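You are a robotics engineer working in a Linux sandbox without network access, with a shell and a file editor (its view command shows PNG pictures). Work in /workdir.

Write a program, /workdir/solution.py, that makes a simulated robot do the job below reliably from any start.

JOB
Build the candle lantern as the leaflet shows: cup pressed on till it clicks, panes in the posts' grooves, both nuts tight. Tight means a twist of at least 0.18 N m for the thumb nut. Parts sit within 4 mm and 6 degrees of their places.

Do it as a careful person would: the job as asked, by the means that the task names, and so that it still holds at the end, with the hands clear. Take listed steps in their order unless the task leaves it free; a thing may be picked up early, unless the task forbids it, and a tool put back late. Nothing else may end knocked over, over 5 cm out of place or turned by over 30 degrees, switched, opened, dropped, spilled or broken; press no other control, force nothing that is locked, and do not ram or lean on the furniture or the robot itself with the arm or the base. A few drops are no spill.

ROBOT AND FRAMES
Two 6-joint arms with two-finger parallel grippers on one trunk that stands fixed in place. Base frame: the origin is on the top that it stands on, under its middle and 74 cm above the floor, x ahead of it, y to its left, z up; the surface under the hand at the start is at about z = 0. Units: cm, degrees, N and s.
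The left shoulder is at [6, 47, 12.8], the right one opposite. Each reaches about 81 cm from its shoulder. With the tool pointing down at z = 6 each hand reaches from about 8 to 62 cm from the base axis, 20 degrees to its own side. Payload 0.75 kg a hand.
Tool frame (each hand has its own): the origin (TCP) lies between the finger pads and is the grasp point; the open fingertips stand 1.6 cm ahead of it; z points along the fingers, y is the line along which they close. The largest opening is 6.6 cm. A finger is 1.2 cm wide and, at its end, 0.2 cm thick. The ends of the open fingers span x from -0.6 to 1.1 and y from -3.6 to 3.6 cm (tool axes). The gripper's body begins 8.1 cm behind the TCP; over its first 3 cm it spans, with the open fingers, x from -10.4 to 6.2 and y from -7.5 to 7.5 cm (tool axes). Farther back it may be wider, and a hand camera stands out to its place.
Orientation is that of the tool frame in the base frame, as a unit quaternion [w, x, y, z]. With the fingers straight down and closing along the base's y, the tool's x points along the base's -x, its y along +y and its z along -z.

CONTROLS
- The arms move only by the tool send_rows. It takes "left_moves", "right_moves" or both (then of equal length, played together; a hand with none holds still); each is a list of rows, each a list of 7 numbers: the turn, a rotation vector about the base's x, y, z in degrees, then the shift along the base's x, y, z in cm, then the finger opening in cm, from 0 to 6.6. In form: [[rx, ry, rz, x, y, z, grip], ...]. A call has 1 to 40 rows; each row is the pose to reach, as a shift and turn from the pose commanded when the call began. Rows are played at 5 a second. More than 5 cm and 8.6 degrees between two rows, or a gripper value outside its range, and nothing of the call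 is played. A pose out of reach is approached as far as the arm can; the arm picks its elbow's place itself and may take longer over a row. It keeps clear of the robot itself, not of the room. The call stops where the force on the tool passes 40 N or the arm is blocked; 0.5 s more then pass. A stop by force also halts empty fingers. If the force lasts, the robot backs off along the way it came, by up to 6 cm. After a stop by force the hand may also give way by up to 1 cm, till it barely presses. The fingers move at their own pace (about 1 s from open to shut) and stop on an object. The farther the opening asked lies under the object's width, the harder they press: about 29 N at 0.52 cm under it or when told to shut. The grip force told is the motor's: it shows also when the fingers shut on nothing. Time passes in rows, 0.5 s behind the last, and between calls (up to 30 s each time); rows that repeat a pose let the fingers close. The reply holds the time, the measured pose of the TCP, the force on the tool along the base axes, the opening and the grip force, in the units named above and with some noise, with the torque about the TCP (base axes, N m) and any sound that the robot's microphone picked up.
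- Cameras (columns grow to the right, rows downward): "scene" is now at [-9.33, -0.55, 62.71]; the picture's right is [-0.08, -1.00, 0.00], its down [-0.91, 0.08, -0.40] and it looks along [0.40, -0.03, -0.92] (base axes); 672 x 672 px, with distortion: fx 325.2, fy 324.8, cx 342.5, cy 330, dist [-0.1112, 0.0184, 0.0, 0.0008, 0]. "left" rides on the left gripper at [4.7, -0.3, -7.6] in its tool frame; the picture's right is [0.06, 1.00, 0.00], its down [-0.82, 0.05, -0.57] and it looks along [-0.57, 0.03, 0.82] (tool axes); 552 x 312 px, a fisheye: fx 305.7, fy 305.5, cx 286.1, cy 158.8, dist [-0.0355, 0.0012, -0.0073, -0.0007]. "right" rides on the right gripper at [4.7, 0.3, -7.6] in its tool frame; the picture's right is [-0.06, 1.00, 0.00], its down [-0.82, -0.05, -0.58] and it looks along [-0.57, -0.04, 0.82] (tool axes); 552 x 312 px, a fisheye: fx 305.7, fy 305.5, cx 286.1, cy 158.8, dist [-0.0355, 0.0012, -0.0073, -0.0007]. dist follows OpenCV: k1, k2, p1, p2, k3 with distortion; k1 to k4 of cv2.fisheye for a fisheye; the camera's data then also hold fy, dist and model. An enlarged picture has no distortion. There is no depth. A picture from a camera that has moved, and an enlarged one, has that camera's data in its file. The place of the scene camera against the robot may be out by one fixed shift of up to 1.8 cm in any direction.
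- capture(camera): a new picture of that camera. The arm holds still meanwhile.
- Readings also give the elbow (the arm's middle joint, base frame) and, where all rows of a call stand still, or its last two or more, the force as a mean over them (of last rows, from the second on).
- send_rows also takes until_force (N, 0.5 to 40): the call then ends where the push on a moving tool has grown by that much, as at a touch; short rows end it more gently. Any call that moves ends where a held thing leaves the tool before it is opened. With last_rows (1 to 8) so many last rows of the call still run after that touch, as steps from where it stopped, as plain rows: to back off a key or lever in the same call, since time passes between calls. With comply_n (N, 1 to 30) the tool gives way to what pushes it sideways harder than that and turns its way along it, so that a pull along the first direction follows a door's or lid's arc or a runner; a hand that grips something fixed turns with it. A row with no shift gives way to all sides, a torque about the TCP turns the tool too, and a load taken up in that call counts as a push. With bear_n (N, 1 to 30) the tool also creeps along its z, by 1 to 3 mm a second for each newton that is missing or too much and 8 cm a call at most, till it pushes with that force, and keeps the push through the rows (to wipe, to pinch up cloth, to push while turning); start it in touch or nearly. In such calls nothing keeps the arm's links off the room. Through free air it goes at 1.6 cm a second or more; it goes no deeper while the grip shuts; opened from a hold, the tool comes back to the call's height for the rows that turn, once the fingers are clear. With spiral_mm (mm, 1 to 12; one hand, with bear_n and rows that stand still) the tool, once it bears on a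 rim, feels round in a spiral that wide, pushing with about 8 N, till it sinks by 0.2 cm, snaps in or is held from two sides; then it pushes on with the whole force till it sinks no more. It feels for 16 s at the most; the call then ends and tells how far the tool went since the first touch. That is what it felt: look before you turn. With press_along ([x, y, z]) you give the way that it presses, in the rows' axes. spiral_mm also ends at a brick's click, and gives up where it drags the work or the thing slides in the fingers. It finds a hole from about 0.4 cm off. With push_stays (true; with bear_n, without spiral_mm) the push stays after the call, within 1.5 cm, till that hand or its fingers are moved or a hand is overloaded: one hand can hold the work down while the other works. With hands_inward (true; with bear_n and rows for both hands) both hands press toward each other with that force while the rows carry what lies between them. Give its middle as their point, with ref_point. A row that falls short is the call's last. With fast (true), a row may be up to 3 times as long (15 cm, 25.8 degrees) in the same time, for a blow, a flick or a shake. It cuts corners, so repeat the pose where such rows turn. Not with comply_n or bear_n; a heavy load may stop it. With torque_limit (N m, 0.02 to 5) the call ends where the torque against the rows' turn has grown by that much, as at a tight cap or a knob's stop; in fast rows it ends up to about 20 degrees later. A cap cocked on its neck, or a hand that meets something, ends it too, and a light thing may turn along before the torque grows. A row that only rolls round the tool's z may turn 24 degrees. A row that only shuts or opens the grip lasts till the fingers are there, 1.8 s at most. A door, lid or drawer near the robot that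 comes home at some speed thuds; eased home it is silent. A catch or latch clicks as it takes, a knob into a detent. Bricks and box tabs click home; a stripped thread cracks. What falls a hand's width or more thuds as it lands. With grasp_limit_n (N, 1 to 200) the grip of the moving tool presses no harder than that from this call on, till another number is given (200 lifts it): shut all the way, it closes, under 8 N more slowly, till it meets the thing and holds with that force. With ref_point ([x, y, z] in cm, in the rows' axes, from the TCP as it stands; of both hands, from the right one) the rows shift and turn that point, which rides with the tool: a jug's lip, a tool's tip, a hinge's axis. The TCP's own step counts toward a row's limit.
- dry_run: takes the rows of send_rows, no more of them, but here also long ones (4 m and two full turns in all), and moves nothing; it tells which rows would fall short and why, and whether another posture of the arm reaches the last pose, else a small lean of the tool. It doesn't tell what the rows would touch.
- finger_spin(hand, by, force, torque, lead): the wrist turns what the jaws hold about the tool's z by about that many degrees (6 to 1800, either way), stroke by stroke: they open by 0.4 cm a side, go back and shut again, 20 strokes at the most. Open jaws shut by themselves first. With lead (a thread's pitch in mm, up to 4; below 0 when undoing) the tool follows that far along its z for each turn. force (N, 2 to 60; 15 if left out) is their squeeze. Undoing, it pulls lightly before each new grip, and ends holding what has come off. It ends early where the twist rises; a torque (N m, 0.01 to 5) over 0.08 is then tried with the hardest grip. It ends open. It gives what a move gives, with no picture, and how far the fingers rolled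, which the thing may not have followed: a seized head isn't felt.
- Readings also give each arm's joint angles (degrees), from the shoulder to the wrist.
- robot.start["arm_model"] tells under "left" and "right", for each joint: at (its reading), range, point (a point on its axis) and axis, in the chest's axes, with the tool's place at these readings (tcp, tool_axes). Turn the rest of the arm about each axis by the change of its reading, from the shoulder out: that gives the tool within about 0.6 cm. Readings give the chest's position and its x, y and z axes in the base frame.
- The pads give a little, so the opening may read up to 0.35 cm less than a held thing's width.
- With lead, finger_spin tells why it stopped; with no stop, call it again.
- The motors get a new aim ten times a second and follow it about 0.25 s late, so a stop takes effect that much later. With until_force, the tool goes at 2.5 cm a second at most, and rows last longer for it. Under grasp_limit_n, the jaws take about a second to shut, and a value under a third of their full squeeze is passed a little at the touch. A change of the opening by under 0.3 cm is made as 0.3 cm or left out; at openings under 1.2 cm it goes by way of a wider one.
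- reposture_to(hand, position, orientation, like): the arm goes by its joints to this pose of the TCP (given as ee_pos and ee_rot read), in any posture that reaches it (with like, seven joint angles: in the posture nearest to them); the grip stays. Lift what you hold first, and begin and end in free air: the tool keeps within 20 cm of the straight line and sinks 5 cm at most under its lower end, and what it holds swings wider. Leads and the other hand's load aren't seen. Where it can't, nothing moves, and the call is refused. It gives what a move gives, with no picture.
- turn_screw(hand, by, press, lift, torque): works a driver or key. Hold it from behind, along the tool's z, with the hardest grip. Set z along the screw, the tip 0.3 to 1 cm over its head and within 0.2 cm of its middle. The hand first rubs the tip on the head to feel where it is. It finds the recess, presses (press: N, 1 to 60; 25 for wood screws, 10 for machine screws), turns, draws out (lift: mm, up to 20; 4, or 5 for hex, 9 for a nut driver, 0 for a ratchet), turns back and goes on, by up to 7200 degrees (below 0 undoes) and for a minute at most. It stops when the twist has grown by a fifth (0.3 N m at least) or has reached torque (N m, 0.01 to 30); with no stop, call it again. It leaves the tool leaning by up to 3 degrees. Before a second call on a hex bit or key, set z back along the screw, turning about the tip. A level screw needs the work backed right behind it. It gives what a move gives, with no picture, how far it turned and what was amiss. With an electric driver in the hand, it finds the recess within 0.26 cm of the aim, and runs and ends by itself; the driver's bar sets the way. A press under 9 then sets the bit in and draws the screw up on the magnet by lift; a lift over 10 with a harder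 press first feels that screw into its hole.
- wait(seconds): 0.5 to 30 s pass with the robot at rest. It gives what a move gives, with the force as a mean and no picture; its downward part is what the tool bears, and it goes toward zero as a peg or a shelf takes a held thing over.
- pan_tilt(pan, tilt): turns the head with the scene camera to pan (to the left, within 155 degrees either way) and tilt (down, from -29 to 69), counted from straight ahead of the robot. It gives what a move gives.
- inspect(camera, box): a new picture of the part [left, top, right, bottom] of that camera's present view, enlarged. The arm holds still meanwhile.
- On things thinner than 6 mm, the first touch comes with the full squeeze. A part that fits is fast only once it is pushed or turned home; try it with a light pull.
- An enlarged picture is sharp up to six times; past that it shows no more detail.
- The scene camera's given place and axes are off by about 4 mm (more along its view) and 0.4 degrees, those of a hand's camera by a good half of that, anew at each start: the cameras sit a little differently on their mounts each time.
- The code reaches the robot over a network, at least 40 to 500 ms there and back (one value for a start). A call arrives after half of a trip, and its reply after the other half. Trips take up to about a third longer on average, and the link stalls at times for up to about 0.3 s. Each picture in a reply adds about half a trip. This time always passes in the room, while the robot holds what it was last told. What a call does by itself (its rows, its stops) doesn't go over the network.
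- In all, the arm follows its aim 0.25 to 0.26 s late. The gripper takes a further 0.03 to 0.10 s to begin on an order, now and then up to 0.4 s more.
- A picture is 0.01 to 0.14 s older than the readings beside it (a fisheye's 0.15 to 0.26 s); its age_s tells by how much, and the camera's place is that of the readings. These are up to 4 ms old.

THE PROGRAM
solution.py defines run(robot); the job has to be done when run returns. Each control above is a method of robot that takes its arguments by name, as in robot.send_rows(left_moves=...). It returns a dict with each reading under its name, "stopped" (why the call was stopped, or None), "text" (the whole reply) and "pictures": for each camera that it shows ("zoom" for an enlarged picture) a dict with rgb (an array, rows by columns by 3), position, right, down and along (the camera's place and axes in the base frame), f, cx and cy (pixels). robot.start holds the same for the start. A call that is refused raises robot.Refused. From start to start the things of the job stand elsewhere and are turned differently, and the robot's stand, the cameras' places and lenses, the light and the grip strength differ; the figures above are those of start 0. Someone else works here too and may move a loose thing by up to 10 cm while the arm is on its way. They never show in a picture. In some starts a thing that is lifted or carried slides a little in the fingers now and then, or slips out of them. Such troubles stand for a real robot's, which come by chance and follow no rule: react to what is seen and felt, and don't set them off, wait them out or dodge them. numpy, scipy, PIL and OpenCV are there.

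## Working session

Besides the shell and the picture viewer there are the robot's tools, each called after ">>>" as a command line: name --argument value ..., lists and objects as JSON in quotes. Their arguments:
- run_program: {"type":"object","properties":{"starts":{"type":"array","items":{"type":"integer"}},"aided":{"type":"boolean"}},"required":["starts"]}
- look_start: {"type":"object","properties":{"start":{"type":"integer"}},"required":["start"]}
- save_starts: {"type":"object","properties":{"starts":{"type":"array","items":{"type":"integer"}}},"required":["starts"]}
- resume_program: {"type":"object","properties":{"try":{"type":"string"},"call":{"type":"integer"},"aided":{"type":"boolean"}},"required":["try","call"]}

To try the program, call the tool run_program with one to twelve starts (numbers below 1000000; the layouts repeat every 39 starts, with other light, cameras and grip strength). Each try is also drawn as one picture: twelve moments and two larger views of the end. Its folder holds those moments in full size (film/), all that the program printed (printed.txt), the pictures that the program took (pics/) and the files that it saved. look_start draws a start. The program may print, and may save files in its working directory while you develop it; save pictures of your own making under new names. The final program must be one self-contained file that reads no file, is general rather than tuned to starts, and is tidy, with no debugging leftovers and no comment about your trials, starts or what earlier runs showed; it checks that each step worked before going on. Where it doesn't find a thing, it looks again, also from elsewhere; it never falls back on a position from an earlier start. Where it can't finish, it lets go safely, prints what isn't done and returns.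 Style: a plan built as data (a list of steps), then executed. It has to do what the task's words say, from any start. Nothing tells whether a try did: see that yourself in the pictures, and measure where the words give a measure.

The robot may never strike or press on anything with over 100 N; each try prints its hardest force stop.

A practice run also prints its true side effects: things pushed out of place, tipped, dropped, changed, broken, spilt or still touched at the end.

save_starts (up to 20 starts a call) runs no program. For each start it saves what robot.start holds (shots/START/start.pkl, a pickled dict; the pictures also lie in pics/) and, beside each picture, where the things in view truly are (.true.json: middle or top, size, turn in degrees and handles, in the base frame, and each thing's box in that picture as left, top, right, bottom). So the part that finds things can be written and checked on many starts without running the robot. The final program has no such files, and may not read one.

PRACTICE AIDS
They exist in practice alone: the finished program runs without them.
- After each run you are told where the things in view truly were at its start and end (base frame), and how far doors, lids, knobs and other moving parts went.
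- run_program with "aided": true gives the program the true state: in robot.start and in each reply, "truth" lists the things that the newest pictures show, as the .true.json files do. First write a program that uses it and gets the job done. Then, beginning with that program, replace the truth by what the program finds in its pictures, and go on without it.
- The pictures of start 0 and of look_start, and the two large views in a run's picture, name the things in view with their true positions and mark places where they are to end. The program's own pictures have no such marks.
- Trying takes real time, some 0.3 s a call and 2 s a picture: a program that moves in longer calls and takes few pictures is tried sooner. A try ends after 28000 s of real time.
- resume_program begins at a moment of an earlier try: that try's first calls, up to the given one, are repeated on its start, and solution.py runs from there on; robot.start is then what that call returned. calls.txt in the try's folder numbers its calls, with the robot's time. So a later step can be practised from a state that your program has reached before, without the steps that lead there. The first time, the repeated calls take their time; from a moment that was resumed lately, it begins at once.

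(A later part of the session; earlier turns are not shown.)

```bash
cd /workdir && cat t10.py parfit.py ov.py mont.py tab.py; python tab.py; ls runs runs/012_start5 runs/011_start5; cat runs/012_start5/solution.py
```

```text
from parfit import *
import inspect
V=pickle.load(open('runs/013_start5/views.pkl','rb'))
def dflt(f): return {k:v.default for k,v in inspect.signature(f).parameters.items()}
def candle(r=1.06,h=5.95,r2=0.76,h2=6.25,b=0.2):
    return Shape().round(r,b,h,sides=24).block(ring(r,h,sides=24),ring(r2,h2,sides=24),weights=(0,0,0.4))
def cup(R=2.8,t=0.25,r=1.41,z0=1.25,z1=3.35,ri=1.13,zi=3.4,b=0.0):
    return Shape().round(R,b,t,sides=32,weights=(0.4,0,1)).round(r,z0,z1,sides=24,weights=(0.4,1,1)).loop(ring(ri,zi,sides=24))
def nut(r=1.27,z0=0.5,z1=1.6,ri=0.33):
    return Shape().round(r,z0,z1,weights=(0.7,1,1)).loop(ring(ri,z1,sides=12),weight=2)
def hood(h=3.9,z0=0.8,z1=1.1,a=1.4,z2=3.22,r=1.29,z3=5.0,R=1.62):
    s=Shape().box(h,h,z0,z1,weights=(0.5,0,1)); s.block(oblong(h,h,z1),oblong(a,a,z2),weights=(0,1,1)); s.round(r,z2,z3,weights=(0.3,0.7,0))
    return s.block(ring(R,z3),ring(0.1,5.6),weights=(1,0,0))
def strap(e=9.7,w=1.1,t=0.26,rh=0.41,x0=5.39,x1=5.2,z1=4.6,x2=4.1,z2=6.48,x3=1.66,z3=7.58,b=0.9,i=5.22,th=0.125):
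    shape=Shape()
    for side in(-1,1):
        shape.box((e-i)/2,w,0,t,side*(e+i)/2,weights=(0.5,0,1)); shape.loop(ring(rh,t,side*ROD,sides=12))
    half=np.array([(x0,0.26),(x1,z1),(x2,z2),(x3,z3)]); arch=np.r_[half,half[::-1]*[-1,1]]
    for start,end in zip(arch,arch[1:]):
        out=unit(end-start)[::-1]*[th,-th]; side=np.array([start-out,start+out,end+out,end-out])
        shape.block(np.insert(side,1,-b,1),np.insert(side,1,b,1),weights=(0.7,0,0.7))
    return shape
def post(h=1.09,H=13.0,t=0.5,n=14.35,c=0.35,T=14.5,g=0.25,d=0.5):
    shape=Shape().box(h,h,0,H).box(t,t,H,n,weights=(.5,1,1)).block(oblong(t,t,n),oblong(c,c,T),weights=(0,0,.7))
    for out,across in((X,Y),(Y,X)):
        for side in(-g,g):
            lip=h*out+side*across; shape.line(lip,lip+H*Z,out,weight=.7); shape.line(lip+H*Z,d*out+side*across+H*Z,Z)
    return shape
def prack(a=5.2,b=10.0,h=2.73): return rack_shape(a,b,h)
def pane(a=4.15,b=0.15,h=12.9):
    s=Shape().box(a,b,2.3,h,weights=(0,1,1)); s.clear=True; return s
ims=[]
for name,f in(('candle',candle),('cup',cup),('nut',nut),('hood',hood),('strap',strap),('post',post),('pane',pane)):
    items=[]
    for n,T,C,wide,z,H in V:
        if n!=name: continue
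        v=View(z,Body('c',None,C)); b=Body(n,f(),T); lo=[Loose(b,(0.3,0.3,0.06),(0.15,0.15,1) if n!='pane' else (1,.2,1))]
        Fit([v],[b],lo).search(); items.append((v,[b],[],lo))
    print(name,end=' '); parfit(f,dflt(f),items,6)
    ims+=[overlay(v,m) for v,m,_,_ in items[:3] if name in('strap','post','pane')]
mont(ims,3,'pics/m.png',1500)
from dev import *
def parfit(make,par,items,rounds=4,free=None):
    """items: list of (view,[bodies using make's shape],[other bodies],loose-list)"""
    names=free or list(par)
    for rd in range(rounds):
        sh=make(**par); H=np.zeros((len(names),)*2); g=np.zeros(len(names)); Q=[]
        D=[(make(**dict(par,**{n:par[n]+1e-3})).edges[:,:6]-sh.edges[:,:6])/1e-3 for n in names]
        for view,mine,others,loose in items:
            for b in mine: b.shape=sh
            f=Fit([view],mine+others,loose); f.refine((3,2,1.5,1) if rd<2 else (1.5,1)); Q.append(f.quality())
            A=[];B=[];W=[];G=[]
            for t in f.traces(3.0):
                t.locate(); w=(3,2,1.2,1,1,1,1,1)[rd]; gap,clear=t.match(int(2*w+1),w)
                A.append(np.einsum("ni,nij->nj",t.normals,t.flow(loose)))
                b=np.zeros((len(gap),len(names)))
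                if t.body in mine:
                    a,d=sh.edges[:,:3],sh.edges[:,3:6]-sh.edges[:,:3]
                    s=(np.einsum('nej,ej->ne',t.points[:,None]-a,d)/(d*d).sum(1)).clip(0,1)
                    e=length(a+s[...,None]*d-t.points[:,None]).argmin(1); s=s[np.arange(len(e)),e][:,None]
                    for k in range(len(names)):
                        dp=D[k][e,:3]*(1-s)+D[k][e,3:]*s
                        b[:,k]=np.sum((view.project(apply(t.body.pose,t.points+0.01*dp))-t.pixels)*t.normals,1)*100
                B.append(b);G.append(gap);W.append(t.weights*clear/(1+(gap/(0.8*w))**2)**2)
            A,B,W,G=[np.concatenate(x) for x in (A,B,W,G)]
            AA=A.T@(A*W[:,None])+np.eye(A.shape[1]); AB=A.T@(B*W[:,None])
            H+=B.T@(B*W[:,None])-AB.T@np.linalg.solve(AA,AB); g+=B.T@(G*W)-AB.T@np.linalg.solve(AA,A.T@(G*W)-np.concatenate([l.strain() for l in loose]))
        C=np.linalg.inv(H+np.eye(len(names))*4); d=C@g
        for n,x in zip(names,d): par[n]+=x
    print(' '.join('%s=%.3f(%.3f)'%(n,par[n],np.sqrt(C[k,k])) for k,n in enumerate(names)),'Q',np.array(Q))
    return par
def mkview(p):
    return View(p,Body('cam',None,camera_pose(p)))
import sys,glob,cv2
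from mont import mont
# ov.py run cols n1 n2 ... ; n prefixed with p = raw picture of that call
a=sys.argv[1:]; d=sorted(glob.glob('/workdir/runs/%s*'%a[0]))[-1] if a[0]!='-' else sorted(glob.glob('/workdir/runs/*'))[-1]
ims=[]
for n in a[2:]:
    f=d+'/ov/%04d.jpg'%int(n) if n.isdigit() else sorted(glob.glob(d+'/'+n))[0]
    ims.append(cv2.imread(f)[...,::-1])
c=int(a[1]); W=max(i.shape[1] for i in ims)*c
mont(ims,c,'/workdir/pics/m.png',1400 if W>1400 or W<1000 else None)
import sys,pickle,cv2,numpy as np
def mont(ims,cols,out,w=None):
    H=max(i.shape[0] for i in ims); W=max(i.shape[1] for i in ims)
    rows=(len(ims)+cols-1)//cols
    M=np.zeros((rows*H,cols*W,3),np.uint8)
    for j,i in enumerate(ims): M[j//cols*H:j//cols*H+i.shape[0],j%cols*W:j%cols*W+i.shape[1]]=i
    if w: M=cv2.resize(M,None,fx=w/M.shape[1],fy=w/M.shape[1],interpolation=cv2.INTER_AREA)
    cv2.imwrite(out,M[...,::-1])
if __name__=='__main__':
    L=[l for l in pickle.load(open(sys.argv[1]+'/log.pkl','rb')) if l[5] is not None]
    if len(sys.argv)==2:
        for i,l in enumerate(L): print(i,l[0],l[1],l[5]['rgb'].shape,l[5]['f'],end=' | ')
    else:
        mont([L[i][5]['rgb'] for i in map(int,sys.argv[3:])],int(sys.argv[2]),'pics/m.png')
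import json,pickle
import numpy as np
for i in range(39):
    t=json.load(open(f'shots/{i}/pics/000_scene.true.json'))['things']
    s=pickle.load(open(f'shots/{i}/start.pkl','rb'))
    print(i,'L',s['left_ee_pos'],'R',s['right_ee_pos'],s['head pan, tilt'],'cam',s['pictures']['scene']['position'], s['arm_model']['left']['point'][0])
    d={}
    for x in t: d.setdefault(x['name'],[]).append(x)
    print('   ',' | '.join(n.split()[-1]+' '+' '.join('(%.1f,%.1f,%d)'%(x['centre'][0],x['centre'][1],x['yaw']) for x in l) for n,l in sorted(d.items())))
0 L [28.79, 2.37, 26.15] R [33.88, -34.46, 32.39] [-4.7, 66.2] cam [-9.33 -0.55 62.71] [6.0, 47.0, -4.8]
    candle (12.0,5.4,-111) | cup (26.2,16.6,82) | hood (6.6,-32.0,91) | post (37.5,35.4,-90) (37.5,29.8,0) (37.5,24.2,-90) (37.5,18.6,180) | pane (35.5,-19.4,0) (35.5,-24.4,0) (35.5,-29.6,0) (35.5,-34.4,0) | base (28.5,0.4,5) | handle (24.4,-37.7,-87) | nut (11.8,-4.2,-74) (22.3,-20.9,-57) | frame (9.3,26.1,14)
1 L [34.02, 9.18, 21.86] R [29.49, -19.43, 26.09] [2.0, 53.0] cam [-7.44  0.3  64.48] [6.0, 47.0, -4.8]
    candle (19.1,32.9,107) | cup (36.1,-6.9,132) | hood (15.7,-1.1,-1) | post (47.5,45.4,-90) (47.5,39.8,0) (47.5,34.2,-90) (47.5,28.6,180) | pane (45.5,-9.4,0) (45.5,-14.4,0) (45.5,-19.6,0) (45.5,-24.4,0) | base (33.3,12.0,-96) | handle (28.6,-32.2,-136) | nut (53.5,-31.9,101) (47.7,-37.5,-11) | frame (32.1,40.2,88)
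2 L [34.75, 5.63, 21.75] R [32.43, -26.3, 21.99] [-0.5, 61.4] cam [-8.59e+00 -6.00e-02  6.33e+01] [6.0, 47.0, -4.8]
    candle (47.4,-20.9,-68) | cup (6.9,-15.4,24) | hood (28.1,-14.6,20) | post (42.5,40.4,-90) (42.5,34.8,0) (42.5,29.2,-90) (42.5,23.6,180) | pane (40.5,-14.4,0) (40.5,-19.4,0) (40.5,-24.6,0) (40.5,-29.4,0) | base (29.5,9.0,-1) | handle (37.3,-39.6,152) | nut (15.0,-32.3,-18) (22.1,-30.3,-139) | frame (18.1,28.8,176)
3 L [32.6, 13.41, 25.12] R [30.84, -17.04, 27.78] [14.1, 62.3] cam [-8.94  1.77 63.19] [6.0, 47.0, -4.8]
    candle (20.2,4.3,67) | cup (55.4,11.0,-175) | hood (18.1,-25.0,-103) | post (47.5,45.4,-90) (47.5,39.8,0) (47.5,34.2,-90) (47.5,28.6,180) | pane (45.5,-9.4,0) (45.5,-14.4,0) (45.5,-19.6,0) (45.5,-24.4,0) | base (37.8,9.9,-89) | handle (31.9,-18.5,100) | nut (37.8,23.3,-63) (24.2,-11.8,-30) | frame (29.2,44.3,-84)
4 L [33.63, 10.53, 21.85] R [32.58, -13.56, 24.45] [1.7, 60.4] cam [-8.43  0.22 63.44] [6.0, 47.0, -4.8]
    candle (15.6,2.0,65) | cup (32.5,-9.2,-95) | hood (15.5,-34.1,-116) | post (47.5,45.4,-90) (47.5,39.8,0) (47.5,34.2,-90) (47.5,28.6,180) | pane (45.5,-9.4,0) (45.5,-14.4,0) (45.5,-19.6,0) (45.5,-24.4,0) | base (38.7,10.0,-90) | handle (36.9,-2.7,0) | nut (28.1,17.6,-47) (26.1,-17.5,49) | frame (24.0,32.5,-82)
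5 L [39.49, 46.95, 20.32] R [36.84, -44.21, 31.66] [-6.3, 64.3] cam [-9.05 -0.76 62.94] [6.0, 47.0, -4.8]
    candle (14.0,-1.1,154) | cup (12.7,-19.2,74) | hood (24.9,-26.6,123) | post (42.5,30.4,-90) (42.5,24.8,0) (42.5,19.2,-90) (42.5,13.6,180) | pane (40.5,-24.4,0) (40.5,-29.4,0) (40.5,-34.6,0) (40.5,-39.4,0) | base (31.1,-0.7,-163) | handle (29.8,-45.3,-92) | nut (24.4,-13.4,17) (43.1,-49.9,27) | frame (13.7,26.9,-157)
6 L [28.79, 0.08, 21.78] R [27.68, -31.43, 34.19] [-2.8, 60.5] cam [-8.46 -0.37 63.42] [6.0, 47.0, -4.8]
    candle (-0.2,-20.8,-116) | cup (10.5,9.7,-143) | hood (9.3,-9.0,21) | post (37.5,35.4,-90) (37.5,29.8,0) (37.5,24.2,-90) (37.5,18.6,180) | pane (35.5,-19.4,0) (35.5,-24.4,0) (35.5,-29.6,0) (35.5,-34.4,0) | base (27.8,-1.3,-66) | handle (27.0,-42.6,156) | nut (6.3,-27.2,90) (21.7,-28.0,59) | frame (12.9,28.6,-163)
7 L [33.46, 10.88, 21.79] R [30.72, -17.37, 27.29] [8.4, 51.6] cam [-7.36  1.28 64.69] [6.0, 47.0, -4.8]
    candle (28.2,3.4,130) | cup (24.5,20.3,-65) | hood (31.4,-6.8,27) | post (47.5,45.4,-90) (47.5,39.8,0) (47.5,34.2,-90) (47.5,28.6,180) | pane (45.5,-9.4,0) (45.5,-14.4,0) (45.5,-19.6,0) (45.5,-24.4,0) | base (39.5,10.0,-90) | handle (24.5,-17.7,-18) | nut (55.3,5.6,-42) (41.9,-37.6,64) | frame (31.4,37.2,106)
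8 L [27.92, 7.35, 27.64] R [32.71, -26.08, 27.83] [2.7, 59.8] cam [-8.35  0.37 63.52] [6.0, 47.0, -4.8]
    candle (30.4,-26.3,69) | cup (24.4,-0.4,-106) | hood (6.1,-22.1,36) | post (42.5,35.4,-90) (42.5,29.8,0) (42.5,24.2,-90) (42.5,18.6,180) | pane (40.5,-19.4,0) (40.5,-24.4,0) (40.5,-29.6,0) (40.5,-34.4,0) | base (41.4,2.2,-98) | handle (23.8,-19.6,-93) | nut (31.3,-15.7,-24) (48.0,-22.0,-43) | frame (13.2,23.2,71)
9 L [33.48, 10.91, 21.82] R [32.47, -13.72, 21.86] [10.2, 63.5] cam [-9.01  1.26 63.04] [6.0, 47.0, -4.8]
    candle (23.2,15.1,-57) | cup (12.8,10.2,-124) | hood (30.7,-15.8,91) | post (47.5,45.4,-90) (47.5,39.8,0) (47.5,34.2,-90) (47.5,28.6,180) | pane (45.5,-9.4,0) (45.5,-14.4,0) (45.5,-19.6,0) (45.5,-24.4,0) | base (37.6,9.2,-95) | handle (7.3,-13.2,-6) | nut (50.4,-1.3,175) (21.8,-20.2,23) | frame (22.6,29.6,175)
10 L [34.75, 5.88, 21.79] R [29.93, -18.85, 29.14] [7.9, 58.3] cam [-8.21  1.08 63.71] [6.0, 47.0, -4.8]
    candle (19.5,-25.1,160) | cup (48.4,2.8,-167) | hood (31.4,-23.6,-161) | post (47.5,35.4,-90) (47.5,29.8,0) (47.5,24.2,-90) (47.5,18.6,180) | pane (45.5,-19.4,0) (45.5,-24.4,0) (45.5,-29.6,0) (45.5,-34.4,0) | base (26.9,5.8,-163) | handle (55.8,-25.5,-90) | nut (22.8,-30.6,29) (41.5,-12.6,129) | frame (25.1,36.8,55)
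11 L [34.57, 6.95, 21.74] R [34.5, -23.5, 26.19] [-0.2, 49.7] cam [-7.020e+00 -3.000e-02  6.499e+01] [6.0, 47.0, -4.8]
    candle (22.6,-26.3,9) | cup (41.0,16.8,-16) | hood (18.7,-1.3,105) | post (47.5,35.4,-90) (47.5,29.8,0) (47.5,24.2,-90) (47.5,18.6,180) | pane (45.5,-19.4,0) (45.5,-24.4,0) (45.5,-29.6,0) (45.5,-34.4,0) | base (46.0,-2.7,-114) | handle (46.3,-45.3,167) | nut (30.1,-15.5,-128) (57.2,-21.2,1) | frame (25.9,28.9,-74)
12 L [35.0, 68.81, 20.89] R [36.84, -19.6, 21.93] [6.3, 55.0] cam [-7.75  0.91 64.18] [6.0, 47.0, -4.8]
    candle (31.2,6.3,87) | cup (30.5,17.9,-3) | hood (26.6,-1.8,-171) | post (47.5,45.4,-90) (47.5,39.8,0) (47.5,34.2,-90) (47.5,28.6,180) | pane (45.5,-9.4,0) (45.5,-14.4,0) (45.5,-19.6,0) (45.5,-24.4,0) | base (45.1,6.5,92) | handle (54.6,-21.1,-95) | nut (32.5,-26.1,-161) (16.2,-24.7,143) | frame (32.8,35.4,81)
13 L [34.78, 5.69, 24.01] R [28.75, -20.56, 29.88] [9.5, 61.5] cam [-8.69  1.23 63.29] [6.0, 47.0, -4.8]
    candle (38.1,34.1,36) | cup (25.7,-2.2,-93) | hood (10.3,-11.0,-142) | post (42.5,45.4,-90) (42.5,39.8,0) (42.5,34.2,-90) (42.5,28.6,180) | pane (40.5,-9.4,0) (40.5,-14.4,0) (40.5,-19.6,0) (40.5,-24.4,0) | base (42.0,5.3,59) | handle (26.4,-31.6,1) | nut (19.6,4.4,-51) (31.0,-19.9,89) | frame (24.3,42.7,87)
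14 L [34.34, 7.96, 21.79] R [31.56, -27.46, 29.84] [-2.1, 58.6] cam [-8.18 -0.29 63.67] [6.0, 47.0, -4.8]
    candle (17.0,-12.5,42) | cup (17.3,10.2,-54) | hood (25.4,-28.8,88) | post (47.5,35.4,-90) (47.5,29.8,0) (47.5,24.2,-90) (47.5,18.6,180) | pane (45.5,-19.4,0) (45.5,-24.4,0) (45.5,-29.6,0) (45.5,-34.4,0) | base (46.4,2.4,67) | handle (36.3,-45.9,179) | nut (31.7,-38.1,70) (62.8,-18.4,119) | frame (24.2,30.1,-44)
15 L [32.89, 12.83, 25.31] R [32.5, -13.56, 21.9] [1.2, 51.4] cam [-7.24  0.19 64.72] [6.0, 47.0, -4.8]
    candle (9.5,-16.7,-107) | cup (34.1,44.4,-50) | hood (22.6,-33.7,-89) | post (42.5,40.4,-90) (42.5,34.8,0) (42.5,29.2,-90) (42.5,23.6,180) | pane (40.5,-14.4,0) (40.5,-19.4,0) (40.5,-24.6,0) (40.5,-29.4,0) | base (43.1,9.0,100) | handle (17.7,1.7,-116) | nut (50.3,-17.1,63) (30.0,-8.1,-29) | frame (19.0,22.0,4)
16 L [34.88, 5.2, 21.74] R [39.65, -31.52, 26.22] [-7.6, 53.2] cam [-7.53 -1.14 64.45] [6.0, 47.0, -4.8]
    candle (17.8,-18.8,-112) | cup (15.5,6.5,75) | hood (26.1,-7.5,-4) | post (47.5,35.4,-90) (47.5,29.8,0) (47.5,24.2,-90) (47.5,18.6,180) | pane (45.5,-19.4,0) (45.5,-24.4,0) (45.5,-29.6,0) (45.5,-34.4,0) | base (45.1,4.7,-2) | handle (28.3,-47.3,-81) | nut (62.5,-29.2,-74) (47.8,-11.2,163) | frame (19.4,28.3,-76)
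17 L [34.84, 5.24, 21.75] R [36.56, -32.12, 26.05] [-6.7, 60.6] cam [-8.51 -0.88 63.41] [6.0, 47.0, -4.8]
    candle (25.6,-25.7,-102) | cup (24.9,11.0,-98) | hood (28.2,-17.5,76) | post (47.5,35.4,-90) (47.5,29.8,0) (47.5,24.2,-90) (47.5,18.6,180) | pane (45.5,-19.4,0) (45.5,-24.4,0) (45.5,-29.6,0) (45.5,-34.4,0) | base (40.8,2.9,-77) | handle (33.3,-49.1,5) | nut (34.9,-33.1,-15) (24.1,-3.4,-64) | frame (24.3,28.4,110)
18 L [35.1, 3.37, 21.77] R [32.16, -33.63, 32.16] [1.2, 52.2] cam [-7.33  0.17 64.6 ] [6.0, 47.0, -4.8]
    candle (21.4,0.6,129) | cup (50.2,-9.6,41) | hood (41.9,-46.9,175) | post (47.5,35.4,-90) (47.5,29.8,0) (47.5,24.2,-90) (47.5,18.6,180) | pane (45.5,-19.4,0) (45.5,-24.4,0) (45.5,-29.6,0) (45.5,-34.4,0) | base (43.2,4.8,-13) | handle (26.2,-29.7,112) | nut (14.7,2.1,159) (29.3,-43.9,179) | frame (20.8,27.6,133)
19 L [39.55, 46.91, 21.48] R [39.17, -31.77, 21.97] [-3.8, 59.0] cam [-8.25 -0.51 63.63] [6.0, 47.0, -4.8]
    candle (9.5,-8.8,-150) | cup (13.6,1.3,-180) | hood (0.0,-31.3,12) | post (37.5,35.4,-90) (37.5,29.8,0) (37.5,24.2,-90) (37.5,18.6,180) | pane (35.5,-19.4,0) (35.5,-24.4,0) (35.5,-29.6,0) (35.5,-34.4,0) | base (31.8,0.8,-32) | handle (24.6,-38.9,-92) | nut (44.5,-31.0,140) (24.9,-20.7,99) | frame (16.4,29.7,17)
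20 L [39.56, 47.06, 24.72] R [29.32, -33.9, 25.13] [-8.8, 53.0] cam [-7.53 -1.32 64.48] [6.0, 47.0, -4.8]
    candle (23.9,-13.7,-109) | cup (30.6,14.3,-85) | hood (22.6,-24.0,-149) | post (47.5,25.4,-90) (47.5,19.8,0) (47.5,14.2,-90) (47.5,8.6,180) | pane (45.5,-29.4,0) (45.5,-34.4,0) (45.5,-39.6,0) (45.5,-44.4,0) | base (45.3,-5.6,-104) | handle (42.4,-57.4,-1) | nut (44.8,-23.2,-86) (33.7,-49.5,65) | frame (25.7,28.8,-168)
21 L [34.77, 5.87, 21.75] R [34.63, -23.29, 21.98] [6.0, 59.9] cam [-8.4   0.8  63.51] [6.0, 47.0, -4.8]
    candle (33.5,-23.2,113) | cup (16.9,3.4,54) | hood (17.4,-10.5,-7) | post (42.5,40.4,-90) (42.5,34.8,0) (42.5,29.2,-90) (42.5,23.6,180) | pane (40.5,-14.4,0) (40.5,-19.4,0) (40.5,-24.6,0) (40.5,-29.4,0) | base (35.0,4.4,-103) | handle (50.1,-15.1,91) | nut (7.8,-27.3,8) (3.3,-22.0,50) | frame (10.4,24.4,3)
22 L [34.42, 7.32, 21.84] R [36.11, -20.82, 21.92] [11.1, 64.1] cam [-9.11  1.36 62.97] [6.0, 47.0, -4.8]
    candle (27.7,-8.8,-34) | cup (15.0,-17.1,-34) | hood (4.9,-19.1,89) | post (32.5,40.4,-90) (32.5,34.8,0) (32.5,29.2,-90) (32.5,23.6,180) | pane (30.5,-14.4,0) (30.5,-19.4,0) (30.5,-24.6,0) (30.5,-29.4,0) | base (28.5,6.0,-87) | handle (13.4,-30.6,174) | nut (17.4,-6.1,-22) (15.9,9.3,138) | frame (-0.5,26.4,-46)
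23 L [30.94, 73.33, 20.85] R [33.68, -10.38, 21.8] [9.1, 51.6] cam [-7.37  1.38 64.69] [6.0, 47.0, -4.8]
    candle (27.6,-33.9,71) | cup (18.4,13.6,-92) | hood (29.3,-23.6,143) | post (47.5,45.4,-90) (47.5,39.8,0) (47.5,34.2,-90) (47.5,28.6,180) | pane (45.5,-9.4,0) (45.5,-14.4,0) (45.5,-19.6,0) (45.5,-24.4,0) | base (42.9,11.5,-158) | handle (27.8,-3.9,-176) | nut (32.8,-14.2,159) (12.7,-3.7,47) | frame (25.3,38.4,73)
24 L [32.11, 14.44, 21.9] R [32.33, -14.17, 21.89] [3.7, 56.8] cam [-7.94  0.52 63.93] [6.0, 47.0, -4.8]
    candle (32.2,-1.1,-125) | cup (16.6,6.2,15) | hood (16.6,-12.4,131) | post (47.5,45.4,-90) (47.5,39.8,0) (47.5,34.2,-90) (47.5,28.6,180) | pane (45.5,-9.4,0) (45.5,-14.4,0) (45.5,-19.6,0) (45.5,-24.4,0) | base (30.2,12.6,-90) | handle (42.8,-34.9,-148) | nut (42.2,-3.5,139) (56.3,-11.9,144) | frame (31.0,40.3,94)
25 L [39.63, 47.11, 25.23] R [37.3, -41.18, 25.79] [-7.6, 63.4] cam [-8.94 -0.95 63.05] [6.0, 47.0, -4.8]
    candle (15.5,-30.6,-93) | cup (10.9,1.9,97) | hood (2.6,-29.9,-44) | post (37.5,35.4,-90) (37.5,29.8,0) (37.5,24.2,-90) (37.5,18.6,180) | pane (35.5,-19.4,0) (35.5,-24.4,0) (35.5,-29.6,0) (35.5,-34.4,0) | base (34.0,2.0,-179) | handle (27.4,-45.4,127) | nut (42.7,-8.2,-166) (20.8,-22.4,127) | frame (6.8,21.0,137)
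26 L [32.74, 71.47, 20.83] R [32.23, -72.09, 20.78] [10.5, 47.7] cam [-6.95  1.69 65.3 ] [6.0, 47.0, -4.8]
    candle (20.6,16.8,34) | cup (37.3,25.4,-113) | hood (30.9,-22.1,83) | post (47.5,45.4,-90) (47.5,39.8,0) (47.5,34.2,-90) (47.5,28.6,180) | pane (45.5,-9.4,0) (45.5,-14.4,0) (45.5,-19.6,0) (45.5,-24.4,0) | base (40.7,8.5,-86) | handle (48.6,-32.5,-156) | nut (52.8,6.5,-91) (29.5,11.9,159) | frame (33.5,48.3,13)
27 L [35.07, 68.68, 20.62] R [36.08, -20.92, 21.92] [3.9, 55.3] cam [-7.74  0.57 64.14] [6.0, 47.0, -4.8]
    candle (32.6,17.2,-64) | cup (29.0,9.4,27) | hood (18.0,-16.4,80) | post (47.5,45.4,-90) (47.5,39.8,0) (47.5,34.2,-90) (47.5,28.6,180) | pane (45.5,-9.4,0) (45.5,-14.4,0) (45.5,-19.6,0) (45.5,-24.4,0) | base (45.2,7.1,-77) | handle (35.7,-25.5,-89) | nut (28.1,-23.2,129) (9.2,-20.0,143) | frame (35.2,32.0,-87)
28 L [33.66, 10.46, 24.2] R [28.79, -20.5, 31.03] [4.3, 54.4] cam [-7.63  0.64 64.28] [6.0, 47.0, -4.8]
    candle (29.9,5.5,-91) | cup (15.8,4.8,-93) | hood (15.9,-31.0,110) | post (47.5,45.4,-90) (47.5,39.8,0) (47.5,34.2,-90) (47.5,28.6,180) | pane (45.5,-9.4,0) (45.5,-14.4,0) (45.5,-19.6,0) (45.5,-24.4,0) | base (42.6,6.7,-111) | handle (32.3,-21.9,79) | nut (15.9,-15.2,-8) (38.7,-38.4,27) | frame (27.4,41.3,0)
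29 L [33.52, 11.0, 26.05] R [36.2, -20.74, 21.89] [2.4, 61.0] cam [-8.52  0.32 63.36] [6.0, 47.0, -4.8]
    candle (25.5,-23.7,45) | cup (20.7,-4.8,31) | hood (31.8,-12.9,178) | post (47.5,45.4,-90) (47.5,39.8,0) (47.5,34.2,-90) (47.5,28.6,180) | pane (45.5,-9.4,0) (45.5,-14.4,0) (45.5,-19.6,0) (45.5,-24.4,0) | base (45.0,6.4,-77) | handle (43.5,-39.1,-113) | nut (35.4,-26.6,168) (13.6,-17.9,-1) | frame (31.6,42.1,9)
30 L [34.92, 4.53, 21.8] R [32.13, -26.71, 22.03] [2.1, 59.0] cam [-8.24  0.28 63.62] [6.0, 47.0, -4.8]
    candle (18.9,-33.8,70) | cup (15.0,3.0,114) | hood (22.9,-10.1,-152) | post (47.5,35.4,-90) (47.5,29.8,0) (47.5,24.2,-90) (47.5,18.6,180) | pane (45.5,-19.4,0) (45.5,-24.4,0) (45.5,-29.6,0) (45.5,-34.4,0) | base (43.6,-0.7,-126) | handle (36.2,-29.7,-93) | nut (7.0,-11.0,146) (27.8,-26.2,131) | frame (18.8,27.9,-62)
31 L [39.52, 46.97, 20.31] R [27.34, -38.51, 33.18] [-1.5, 59.7] cam [-8.34 -0.2  63.53] [6.0, 47.0, -4.8]
    candle (25.8,-18.2,-67) | cup (13.5,-13.7,33) | hood (40.9,-17.0,171) | post (42.5,30.4,-90) (42.5,24.8,0) (42.5,19.2,-90) (42.5,13.6,180) | pane (40.5,-24.4,0) (40.5,-29.4,0) (40.5,-34.6,0) (40.5,-39.4,0) | base (34.9,-0.9,16) | handle (52.8,-48.1,-169) | nut (21.4,-24.2,-105) (27.2,-41.3,-110) | frame (15.9,30.4,8)
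32 L [34.31, 8.08, 21.84] R [34.47, -23.44, 22.0] [2.0, 62.2] cam [-8.7   0.26 63.21] [6.0, 47.0, -4.8]
    candle (29.3,-2.4,-146) | cup (51.5,27.3,-13) | hood (48.7,10.7,-177) | post (42.5,45.4,-90) (42.5,39.8,0) (42.5,34.2,-90) (42.5,28.6,180) | pane (40.5,-9.4,0) (40.5,-14.4,0) (40.5,-19.6,0) (40.5,-24.4,0) | base (33.8,12.9,-80) | handle (11.3,-32.0,7) | nut (10.5,-14.6,154) (37.2,-36.0,65) | frame (12.5,23.5,-174)
33 L [34.8, 5.66, 21.73] R [36.44, -20.31, 21.92] [1.2, 59.3] cam [-8.27  0.17 63.59] [6.0, 47.0, -4.8]
    candle (7.8,-21.0,-12) | cup (21.7,14.0,171) | hood (13.4,-12.4,100) | post (42.5,40.4,-90) (42.5,34.8,0) (42.5,29.2,-90) (42.5,23.6,180) | pane (40.5,-14.4,0) (40.5,-19.4,0) (40.5,-24.6,0) (40.5,-29.4,0) | base (39.9,2.8,163) | handle (12.6,-32.1,2) | nut (14.6,-4.8,-96) (21.3,-2.0,-100) | frame (16.8,30.8,-159)
34 L [33.51, 10.79, 21.85] R [35.89, -21.22, 21.9] [-1.3, 52.3] cam [-7.35 -0.19 64.59] [6.0, 47.0, -4.8]
    candle (23.5,8.7,-170) | cup (28.4,18.3,-140) | hood (27.6,-3.6,-152) | post (47.5,45.4,-90) (47.5,39.8,0) (47.5,34.2,-90) (47.5,28.6,180) | pane (45.5,-9.4,0) (45.5,-14.4,0) (45.5,-19.6,0) (45.5,-24.4,0) | base (46.2,10.2,-51) | handle (24.5,-35.6,-89) | nut (36.7,-13.7,-131) (19.0,-31.0,-37) | frame (28.5,32.6,-173)
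35 L [34.79, 5.84, 21.74] R [35.46, -32.54, 26.2] [-1.2, 55.4] cam [-7.74 -0.16 64.13] [6.0, 47.0, -4.8]
    candle (30.3,1.3,127) | cup (30.9,11.2,-69) | hood (26.4,-6.9,172) | post (42.5,40.4,-90) (42.5,34.8,0) (42.5,29.2,-90) (42.5,23.6,180) | pane (40.5,-14.4,0) (40.5,-19.4,0) (40.5,-24.6,0) (40.5,-29.4,0) | base (44.0,1.9,-84) | handle (25.9,-33.5,-95) | nut (41.6,-39.2,-79) (5.9,-28.2,150) | frame (13.6,25.1,-26)
36 L [27.97, 6.89, 27.58] R [39.45, -29.38, 21.94] [3.7, 58.8] cam [-8.23  0.5  63.64] [6.0, 47.0, -4.8]
    candle (24.6,-27.3,-6) | cup (13.3,17.7,21) | hood (11.9,-19.6,112) | post (42.5,40.4,-90) (42.5,34.8,0) (42.5,29.2,-90) (42.5,23.6,180) | pane (40.5,-14.4,0) (40.5,-19.4,0) (40.5,-24.6,0) (40.5,-29.4,0) | base (33.7,6.4,146) | handle (46.1,-37.7,-11) | nut (13.4,-11.2,-28) (50.5,-20.8,-95) | frame (27.3,34.2,87)
37 L [33.67, 10.54, 24.02] R [36.25, -20.62, 21.96] [2.6, 54.4] cam [-7.62  0.38 64.28] [6.0, 47.0, -4.8]
    candle (30.3,10.0,-35) | cup (23.4,11.6,122) | hood (13.7,-24.7,123) | post (47.5,45.4,-90) (47.5,39.8,0) (47.5,34.2,-90) (47.5,28.6,180) | pane (45.5,-9.4,0) (45.5,-14.4,0) (45.5,-19.6,0) (45.5,-24.4,0) | base (44.5,3.4,168) | handle (35.4,-29.5,-84) | nut (17.1,-10.6,-119) (23.6,-29.7,145) | frame (24.9,33.0,-24)
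38 L [33.09, 12.08, 21.89] R [31.3, -16.32, 27.68] [10.6, 48.3] cam [-7.03  1.68 65.2 ] [6.0, 47.0, -4.8]
    candle (14.1,13.1,142) | cup (32.1,-10.2,-4) | hood (49.3,6.3,45) | post (47.5,45.4,-90) (47.5,39.8,0) (47.5,34.2,-90) (47.5,28.6,180) | pane (45.5,-9.4,0) (45.5,-14.4,0) (45.5,-19.6,0) (45.5,-24.4,0) | base (33.0,17.0,-95) | handle (25.7,-24.5,155) | nut (25.5,-2.0,-2) (42.7,-31.6,-177) | frame (29.6,41.2,99)
runs:
003_start5
004_start5
005_start5
006_start5
007_start5
008_start5
009_start5
010_start5
011_start5
012_start5
013_start5

runs/011_start5:
calls.txt
film
film.png
log.txt
ov
pics
printed.txt
solution.py
state_35.pkl

runs/012_start5:
calls.txt
film
film.png
log.txt
ov
pics
printed.txt
solution.py
import sys; sys.path.insert(0,'/workdir')
from harness import *
def run(robot):
    shop=load(robot,'011_start5/state_35.pkl'); rig=shop.rig; S=shop.sight
    for p in shop.parts(): p.kind=[k for k in globals().values() if isinstance(k,Kind) and k.name==p.name][0]
    for part,goal in((shop.parts(CANDLE)[0],flat(24,-19.5)),(shop.parts(NUT)[0],flat(18,-33))):
        t=time.time(); c,arm,grip,goal=shop.ways(part,[goal],2.5)[0]; log('way',c,arm.side,time.time()-t)
        shop.pick(arm,part,grip); log('width',arm.width,fmt(part.pose))
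        S.measure(None,[S.view(arm)],[part],[shop.in_hand(arm)]); show_truth(part.name)
        tool=goal@inv(part.local)
        shop.go(arm,arm.linkage.solve(shifted(tool,2.5*Z)))
        S.measure(None,[S.view(arm)],[part],[shop.in_hand(arm)]); show_truth(part.name)
        rig.slide(arm,shifted(tool,0.8*Z)); log('left',rig.creep(arm,shifted(tool,-1*Z),step=0.25),fmt(part.pose),arm.force)
        shop.release(arm); shop.spot(arm,part,0.2); show_truth(part.name); log(fmt(part.pose))
    shop.park(); save(shop,'cleared')
    shop.carry_base(flat(21,4,30)); shop.park()
    S.measure(None,[S.view(None,outline_points([shop.base]))],[shop.base],[on_table(shop.base,0.5,2)]); show_truth('base'); log(fmt(shop.base.pose))
    save(shop,'carried')
```

View /workdir/start0/pics/000_scene.png

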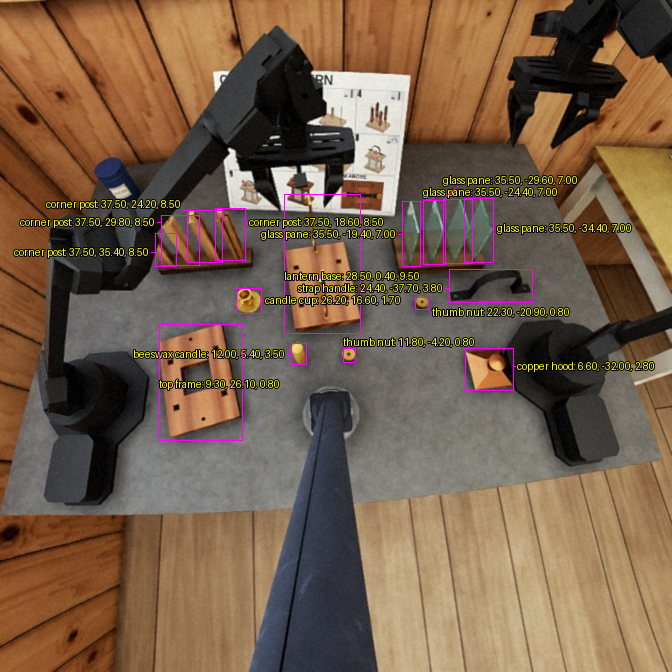

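```bash
cd /workdir && cat runs/012_start5/log.txt | cut -c1-260; cat runs/012_start5/printed.txt | tail -20; cat runs/011_start5/log.txt | cut -c1-260; cat runs/013_start5/log.txt | cut -c1-200
```

```text
[35 0s] way 1.4034321366119813 right 0.43985676765441895
[37 69s] look r OK candle 0.57/57 | hand [ 0.   -0.01 -0.07  0.01 -0.07 -0.01] | candle [-0.31 -0.04  0.   -0.    0.   -0.  ] 0.2s
[41 72s] look r FAIL candle 0.38/69 | hand [0. 0. 0. 0. 0. 0.] | candle [0. 0. 0. 0. 0. 0.] 0.1s
Traceback (most recent call last):
  File "solution.py", line 8, in run
    shop.pick(arm,part,grip); log('width',arm.width,fmt(part.pose))
    ~~~~~~~~~^^^^^^^^^^^^^^^
  File "/workdir/src/j_job.py", line 135, in pick
    self.spot(arm, part, 0.15)
    ~~~~~~~~~^^^^^^^^^^^^^^^^^
  File "/workdir/src/j_job.py", line 122, in spot
    raise Trouble(f"the {part.name} is not where it was")
dev.Trouble: the candle is not where it was
[2 2s] fingers 0.9499025478507119 [-0.02  0.13 -0.25  0.11 -0.   -0.02]
[3 2s] fingers 0.969657177073646 [ 0.01 -0.09  0.04 -0.14  0.03 -0.17]
[5 4s] look - OK base 0.88/147 | hand  | base [-0.97 -0.7  -0.   -0.    0.    0.75] 0.3s
[5 4s] look - OK frame 0.94/153 | hand  | frame [-1.14 -0.68 -0.   -0.    0.    0.54] 0.1s
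[5 4s] look - OK post rack 0.85/45 | hand  | post rack [-1.35 -0.74 -0.   -0.   -0.    0.16] 0.1s
[5 4s] look - OK pane rack 0.75/67 | hand  | pane rack [-0.67 -0.88  0.   -0.   -0.    0.4 ] 0.1s
[5 4s] look - OK candle 0.74/19 | hand  | candle [-0.58 -0.72 -0.    0.    0.    0.  ] 0.1s
[5 4s] look - OK hood 0.84/73 | hand  | hood [-0.72 -0.96  0.   -0.    0.    0.2 ] 0.1s
[5 4s] look - OK strap 0.80/68 | hand  | strap [-0.65 -1.06  0.   -0.    0.    0.37] 0.1s
[5 4s] look - OK cup 0.75/45 | hand  | cup [-0.8  -1.02 -0.   -0.    0.   -0.  ] 0.1s
[5 4s] look - OK nut 0.92/16 | hand  | nut [-0.79 -0.86 -0.    0.   -0.   -0.  ] 0.1s
[5 4s] look - OK nut 0.89/14 | hand  | nut [-0.51 -1.05  0.    0.   -0.    0.  ] 0.1s
[9 4s] look - OK base 0.89/430 frame 0.95/466 post rack 0.78/156 pane rack 0.72/197 | hand  | scene camera [-0.   -0.   -0.52  0.45 -0.59  0.  ] | base [ 0.53  0.47 -0.    0.    0.   -0.07] | frame [0.59 0.44 0.   0.   0.   0.08] 0.3s
[9 4s] look - OK base 0.89/430 frame 0.95/465 post rack 0.77/156 pane rack 0.72/196 | hand  | scene camera [-0.   -0.   -0.02  0.01 -0.03  0.  ] | base [ 0.03  0.01 -0.    0.    0.   -0.  ] | frame [ 0.03  0.    0.    0.   -0.    0.01] 0.2s
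[9 4s] look - OK candle 0.73/19 | hand  | candle [ 0.34  0.47  0.   -0.    0.    0.  ] 0.1s
[9 4s] look - OK hood 0.86/72 | hand  | hood [ 0.43  0.66  0.   -0.    0.   -0.01] 0.1s
[9 4s] look - OK strap 0.79/71 | hand  | strap [ 0.33  0.73 -0.    0.   -0.   -0.16] 0.1s
[9 4s] look - OK cup 0.75/46 | hand  | cup [ 0.49  0.63 -0.   -0.    0.   -0.  ] 0.1s
[9 4s] look - OK nut 0.94/17 | hand  | nut [ 0.46  0.53  0.   -0.    0.    0.  ] 0.1s
[9 4s] look - OK nut 0.83/14 | hand  | nut [ 0.26  0.67 -0.   -0.    0.    0.  ] 0.1s
[9 4s] base (30.68 -0.92 -0.00 y-162.3 l0.0)
[9 4s] candle (13.76 -1.35 0.00 y154.0 l0.0)
[9 4s] post (41.97 30.24 2.00 y-89.8 l0.0)
[9 4s] pane (40.27 -24.71 0.50 y0.2 l0.0)
[9 4s] post (41.99 24.64 2.00 y0.2 l0.0)
[9 4s] pane (40.28 -29.71 0.50 y0.2 l0.0)
[9 4s] post (42.01 19.04 2.00 y-89.8 l0.0)
[9 4s] pane (40.30 -34.91 0.50 y0.2 l0.0)
[9 4s] post (42.03 13.44 2.00 y-179.8 l0.0)
[9 4s] pane (40.32 -39.71 0.50 y0.2 l0.0)
[9 4s] frame (13.18 26.66 0.00 y-156.4 l0.0)
[9 4s] hood (24.61 -26.90 0.00 y123.2 l0.0)
[9 4s] strap (29.49 -45.63 -0.00 y-91.8 l0.0)
[9 4s] cup (12.39 -19.60 -0.00 y74.0 l0.0)
[9 4s] nut (24.07 -13.74 0.00 y17.0 l0.0)
[9 4s] nut (42.85 -50.27 -0.00 y27.0 l0.0)
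[9 4s] post rack (42.00 21.84 -0.00 y0.2 l0.0)
[9 4s] pane rack (40.29 -32.26 0.00 y0.2 l0.0)
[11 10s] look l OK base 0.87/246 | hand [-0.2  -0.68  0.18  0.86 -3.79 -4.16] | base [ 0.  0.  0. -0.  0. -0.] 0.2s
[13 14s] look l OK base 0.86/224 | hand [-0.06 -0.29 -0.2  -0.58  0.19 -0.35] | base [ 0.01  0.03  0.   -0.    0.    0.  ] 0.2s
[15 19s] look l OK base 0.82/234 | hand [-0.25 -0.28 -0.16  0.04  0.49  0.24] | base [ 0.04  0.02  0.   -0.    0.   -0.06] 0.2s
[17 23s] look l OK base 0.88/206 | hand [ 0.08  0.13  0.04  0.09 -0.22  0.07] | base [-0.02 -0.03 -0.    0.   -0.   -0.01] 0.2s
[19 28s] look l OK frame 0.89/226 | hand [-0.22 -0.25  0.11 -0.39 -0.26 -0.22] | frame [-0.01  0.05 -0.   -0.    0.    0.06] 0.2s
[21 32s] look l OK frame 0.92/216 | hand [ 0.03  0.16 -0.13  0.46  0.21 -0.04] | frame [ 0.   -0.04  0.   -0.   -0.   -0.02] 0.2s
[22 37s] [-0.32 -0.63  0.7   2.78 -2.13  3.62 -0.6   0.16  0.1   0.18 -1.17 -0.62  0.23  0.25 -0.16 -0.07 -0.06  0.01 -0.01  0.02  0.15  0.05  0.    0.04 -0.04  0.14 -0.   -0.09] [0.46 0.45 0.45 0.19 0.32 0.43 0.28 0.5  0.59 0.56 0.14 0.1  0.15 0.35 0.27 0.45 
[24 41s] look r OK base 0.85/238 | hand [ 0.23 -0.79  0.46 -0.61  0.28 -3.39] | base [-0.  0. -0.  0. -0.  0.] 0.2s
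[26 44s] look r OK base 0.83/227 | hand [-0.4   0.45 -0.42  0.21 -0.03  0.19] | base [ 0.04 -0.02  0.    0.    0.   -0.05] 0.2s
[28 50s] look r OK base 0.82/223 | hand [ 0.29  0.42 -0.06  0.26 -0.19  0.77] | base [-0.01 -0.04 -0.    0.   -0.   -0.1 ] 0.2s
[30 53s] look r OK base 0.88/227 | hand [-0.09 -0.02  0.04 -0.27  0.12  0.26] | base [ 0.02  0.01 -0.    0.    0.   -0.07] 0.2s
[32 58s] look r OK pane rack 0.70/107 | hand [-0.01 -0.04 -0.09  0.15  0.12 -0.25] | pane rack [-0.    0.01  0.   -0.   -0.    0.06] 0.2s
[34 61s] look r OK pane rack 0.55/117 | hand [-0.07  0.   -0.04  0.07  0.16  0.16] | pane rack [ 0.02 -0.01  0.    0.   -0.   -0.05] 0.2s
[35 64s] [ 0.55 -0.69  0.84 -0.55 -0.    3.27 -0.72 -0.12  0.02 -0.02  0.45 -0.4   0.27  0.45 -0.19  0.14 -0.02 -0.09 -0.02  0.02 -0.03  0.04 -0.03  0.01 -0.02  0.03  0.08  0.14] [0.48 0.55 0.54 0.19 0.37 0.46 0.34 0.51 0.6  0.57 0.16 0.1  0.17 0.31 0.23 0.45 
[35 64s] SAVED calibrated
[37 69s] look r OK candle 0.71/50 | hand [-0.04  0.09 -0.02  0.05  0.03  0.01] | candle [ 0.1  -0.13  0.    0.    0.    0.  ] 0.2s
[40 72s] look r FAIL candle 0.47/51 | hand [0. 0. 0. 0. 0. 0.] | candle [0. 0. 0. 0. 0. 0.] 0.2s
[43 75s] look r OK candle 0.63/59 | hand [-0.01  0.04 -0.01  0.02 -0.   -0.01] | candle [ 0.02 -0.06  0.   -0.   -0.   -0.  ] 0.2s
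[46 78s] look r FAIL candle 0.46/49 | hand [0. 0. 0. 0. 0. 0.] | candle [0. 0. 0. 0. 0. 0.] 0.2s
[49 82s] look r OK candle 0.73/58 | hand [-0.06 -0.07 -0.01 -0.01  0.07  0.05] | candle [ 0.12  0.06  0.   -0.   -0.    0.  ] 0.2s
[52 84s] look r OK cup 0.82/127 | hand [-0.09  0.21 -0.03  0.18  0.11 -0.02] | cup [ 0.23 -0.37  0.   -0.   -0.    0.  ] 0.2s
[55 86s] look r OK cup 0.76/114 | hand [-0.   -0.12 -0.08 -0.12 -0.01 -0.02] | cup [ 0.01  0.23  0.    0.   -0.    0.  ] 0.2s
[58 90s] look r OK cup 0.72/116 | hand [-0.   -0.02 -0.05 -0.04  0.06 -0.02] | cup [ 0.02  0.04  0.   -0.   -0.   -0.  ] 0.2s
[61 92s] look r OK cup 0.79/124 | hand [ 0.04  0.03  0.07  0.11 -0.04  0.02] | cup [-0.11 -0.05 -0.   -0.    0.   -0.  ] 0.2s
[64 96s] look r OK cup 0.73/107 | hand [-0.03  0.02 -0.03 -0.04  0.04  0.02] | cup [ 0.11 -0.07  0.    0.   -0.    0.  ] 0.2s
[67 98s] look r OK nut 0.87/68 | hand [-0.11  0.    0.    0.01  0.01  0.03] | nut [ 0.39 -0.07 -0.    0.    0.   -0.  ] 0.1s
[70 101s] look r OK nut 0.73/60 | hand [ 0.05  0.03 -0.01 -0.02  0.    0.  ] | nut [-0.14 -0.08  0.    0.   -0.   -0.  ] 0.2s
[73 105s] look r OK nut 0.73/59 | hand [ 0.11  0.04  0.11  0.01 -0.05 -0.03] | nut [-0.35 -0.08 -0.    0.   -0.   -0.  ] 0.2s
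[76 108s] look r OK nut 0.86/32 | hand [-0.06 -0.02 -0.07 -0.13  0.1   0.06] | nut [0.22 0.03 0.   0.   0.   0.  ] 0.2s
[79 110s] look r OK hood 0.78/189 | hand [-0.06  0.06 -0.12  0.19 -0.07  0.03] | hood [ 0.15 -0.3   0.   -0.    0.   -0.02] 0.2s
[82 112s] look r OK hood 0.70/171 | hand [ 0.01 -0.08 -0.03 -0.14  0.12 -0.06] | hood [-0.01  0.28  0.    0.   -0.    0.43] 0.2s
[85 116s] look r OK hood 0.77/174 | hand [-0.    0.02  0.01 -0.05  0.01  0.04] | hood [ 0.01 -0.1  -0.    0.   -0.   -0.19] 0.2s
[88 118s] look r OK hood 0.85/182 | hand [ 0.   -0.04 -0.04 -0.01 -0.04  0.04] | hood [-0.02  0.13  0.   -0.    0.   -0.26] 0.2s
[91 122s] look r OK hood 0.79/149 | hand [ 0.02  0.06  0.13  0.13  0.01 -0.05] | hood [-0.03 -0.2  -0.    0.   -0.    0.53] 0.2s
[94 125s] look r OK strap 0.61/135 | hand [-0.03  0.03 -0.02  0.01 -0.06  0.07] | strap [ 0.05 -0.07  0.    0.    0.   -0.48] 0.2s
[97 127s] look r FAIL strap 0.54/136 | hand [0. 0. 0. 0. 0. 0.] | strap [0. 0. 0. 0. 0. 0.] 0.2s
[100 132s] look r FAIL strap 0.57/137 | hand [0. 0. 0. 0. 0. 0.] | strap [0. 0. 0. 0. 0. 0.] 0.2s
[103 134s] look r OK strap 0.78/101 | hand [-0.09  0.01  0.04 -0.1  -0.07 -0.01] | strap [ 0.18  0.03 -0.    0.    0.   -0.2 ] 0.2s
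[106 138s] look r OK pane 0.74/71 pane rack 0.51/96 | hand [-0.01 -0.09 -0.06  0.04  0.16 -0.08] | pane rack [ 0.11  0.29  0.   -0.   -0.    0.38] 0.2s
[109 140s] look r OK pane 0.64/89 pane rack 0.43/74 | hand [ 0.02  0.02 -0.01  0.06  0.06  0.04] | pane rack [-0.04 -0.1   0.    0.   -0.   -0.16] 0.2s
[112 144s] look r FAIL pane 0.59/77 pane rack 0.73/98 | hand [0. 0. 0. 0. 0. 0.] | pane rack [0. 0. 0. 0. 0. 0.] 0.2s
[115 147s] look r OK pane 0.78/68 pane rack 0.47/100 | hand [-0.01 -0.    0.04  0.2   0.02  0.01] | pane rack [ 0.03 -0.05 -0.   -0.   -0.   -0.07] 0.2s
[118 151s] look r OK pane 0.64/86 pane rack 0.72/87 | hand [0.03 0.01 0.03 0.05 0.   0.01] | pane rack [-0.1  -0.02 -0.   -0.   -0.   -0.04] 0.2s
[122 156s] look l OK post 0.79/102 post rack 0.85/60 | hand [-0.01  0.03 -0.01  0.09 -0.09  0.04] | post rack [-0.02 -0.07  0.    0.    0.   -0.15] 0.2s
[125 158s] look l OK post 0.74/102 post rack 0.78/80 | hand [ 0.01 -0.08 -0.05  0.04  0.1  -0.09] | post rack [-0.    0.25  0.   -0.   -0.    0.1 ] 0.2s
[128 161s] look l OK post 0.77/101 post rack 0.72/42 | hand [-0.01  0.07 -0.08  0.09 -0.    0.07] | post rack [-0.01 -0.09  0.    0.    0.   -0.35] 0.2s
[131 164s] look l OK post 0.81/139 post rack 0.79/63 | hand [ 0.03 -0.03  0.01 -0.12  0.03 -0.05] | post rack [-0.03  0.09 -0.    0.   -0.    0.17] 0.2s
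[134 167s] look l OK frame 0.92/246 | hand [ 0.01  0.   -0.09  0.13  0.04  0.  ] | frame [-0.02  0.01  0.   -0.   -0.    0.03] 0.1s
[137 169s] look l OK frame 0.90/194 | hand [-0.    0.14 -0.04  0.51 -0.29  0.04] | frame [-0.06 -0.17  0.   -0.    0.    0.13] 0.2s
[140 174s] look l OK frame 0.91/230 | hand [ 0.01 -0.03  0.07 -0.14  0.03  0.02] | frame [ 0.    0.07 -0.    0.   -0.   -0.06] 0.2s
[143 177s] look l OK frame 0.91/227 | hand [-0.03  0.02 -0.06 -0.13  0.1   0.02] | frame [ 0.08 -0.03  0.    0.   -0.   -0.26] 0.2s
[146 181s] look l OK base 0.85/207 | hand [-0.03  0.   -0.02  0.13 -0.   -0.08] | base [ 0.09 -0.02  0.   -0.    0.    0.65] 0.2s
[149 183s] look l OK base 0.85/196 | hand [ 0.03 -0.04  0.05 -0.03 -0.1   0.01] | base [-0.11  0.16 -0.   -0.   -0.   -0.11] 0.2s
[152 187s] look l OK base 0.87/200 | hand [-0.02  0.01 -0.06  0.2   0.   -0.03] | base [ 0.1  -0.07  0.   -0.    0.   -0.1 ] 0.2s
[155 190s] look l OK base 0.83/188 | hand [ 0.02 -0.04  0.03 -0.02  0.01 -0.03] | base [-0.04  0.13 -0.   -0.   -0.    0.16] 0.2s
```

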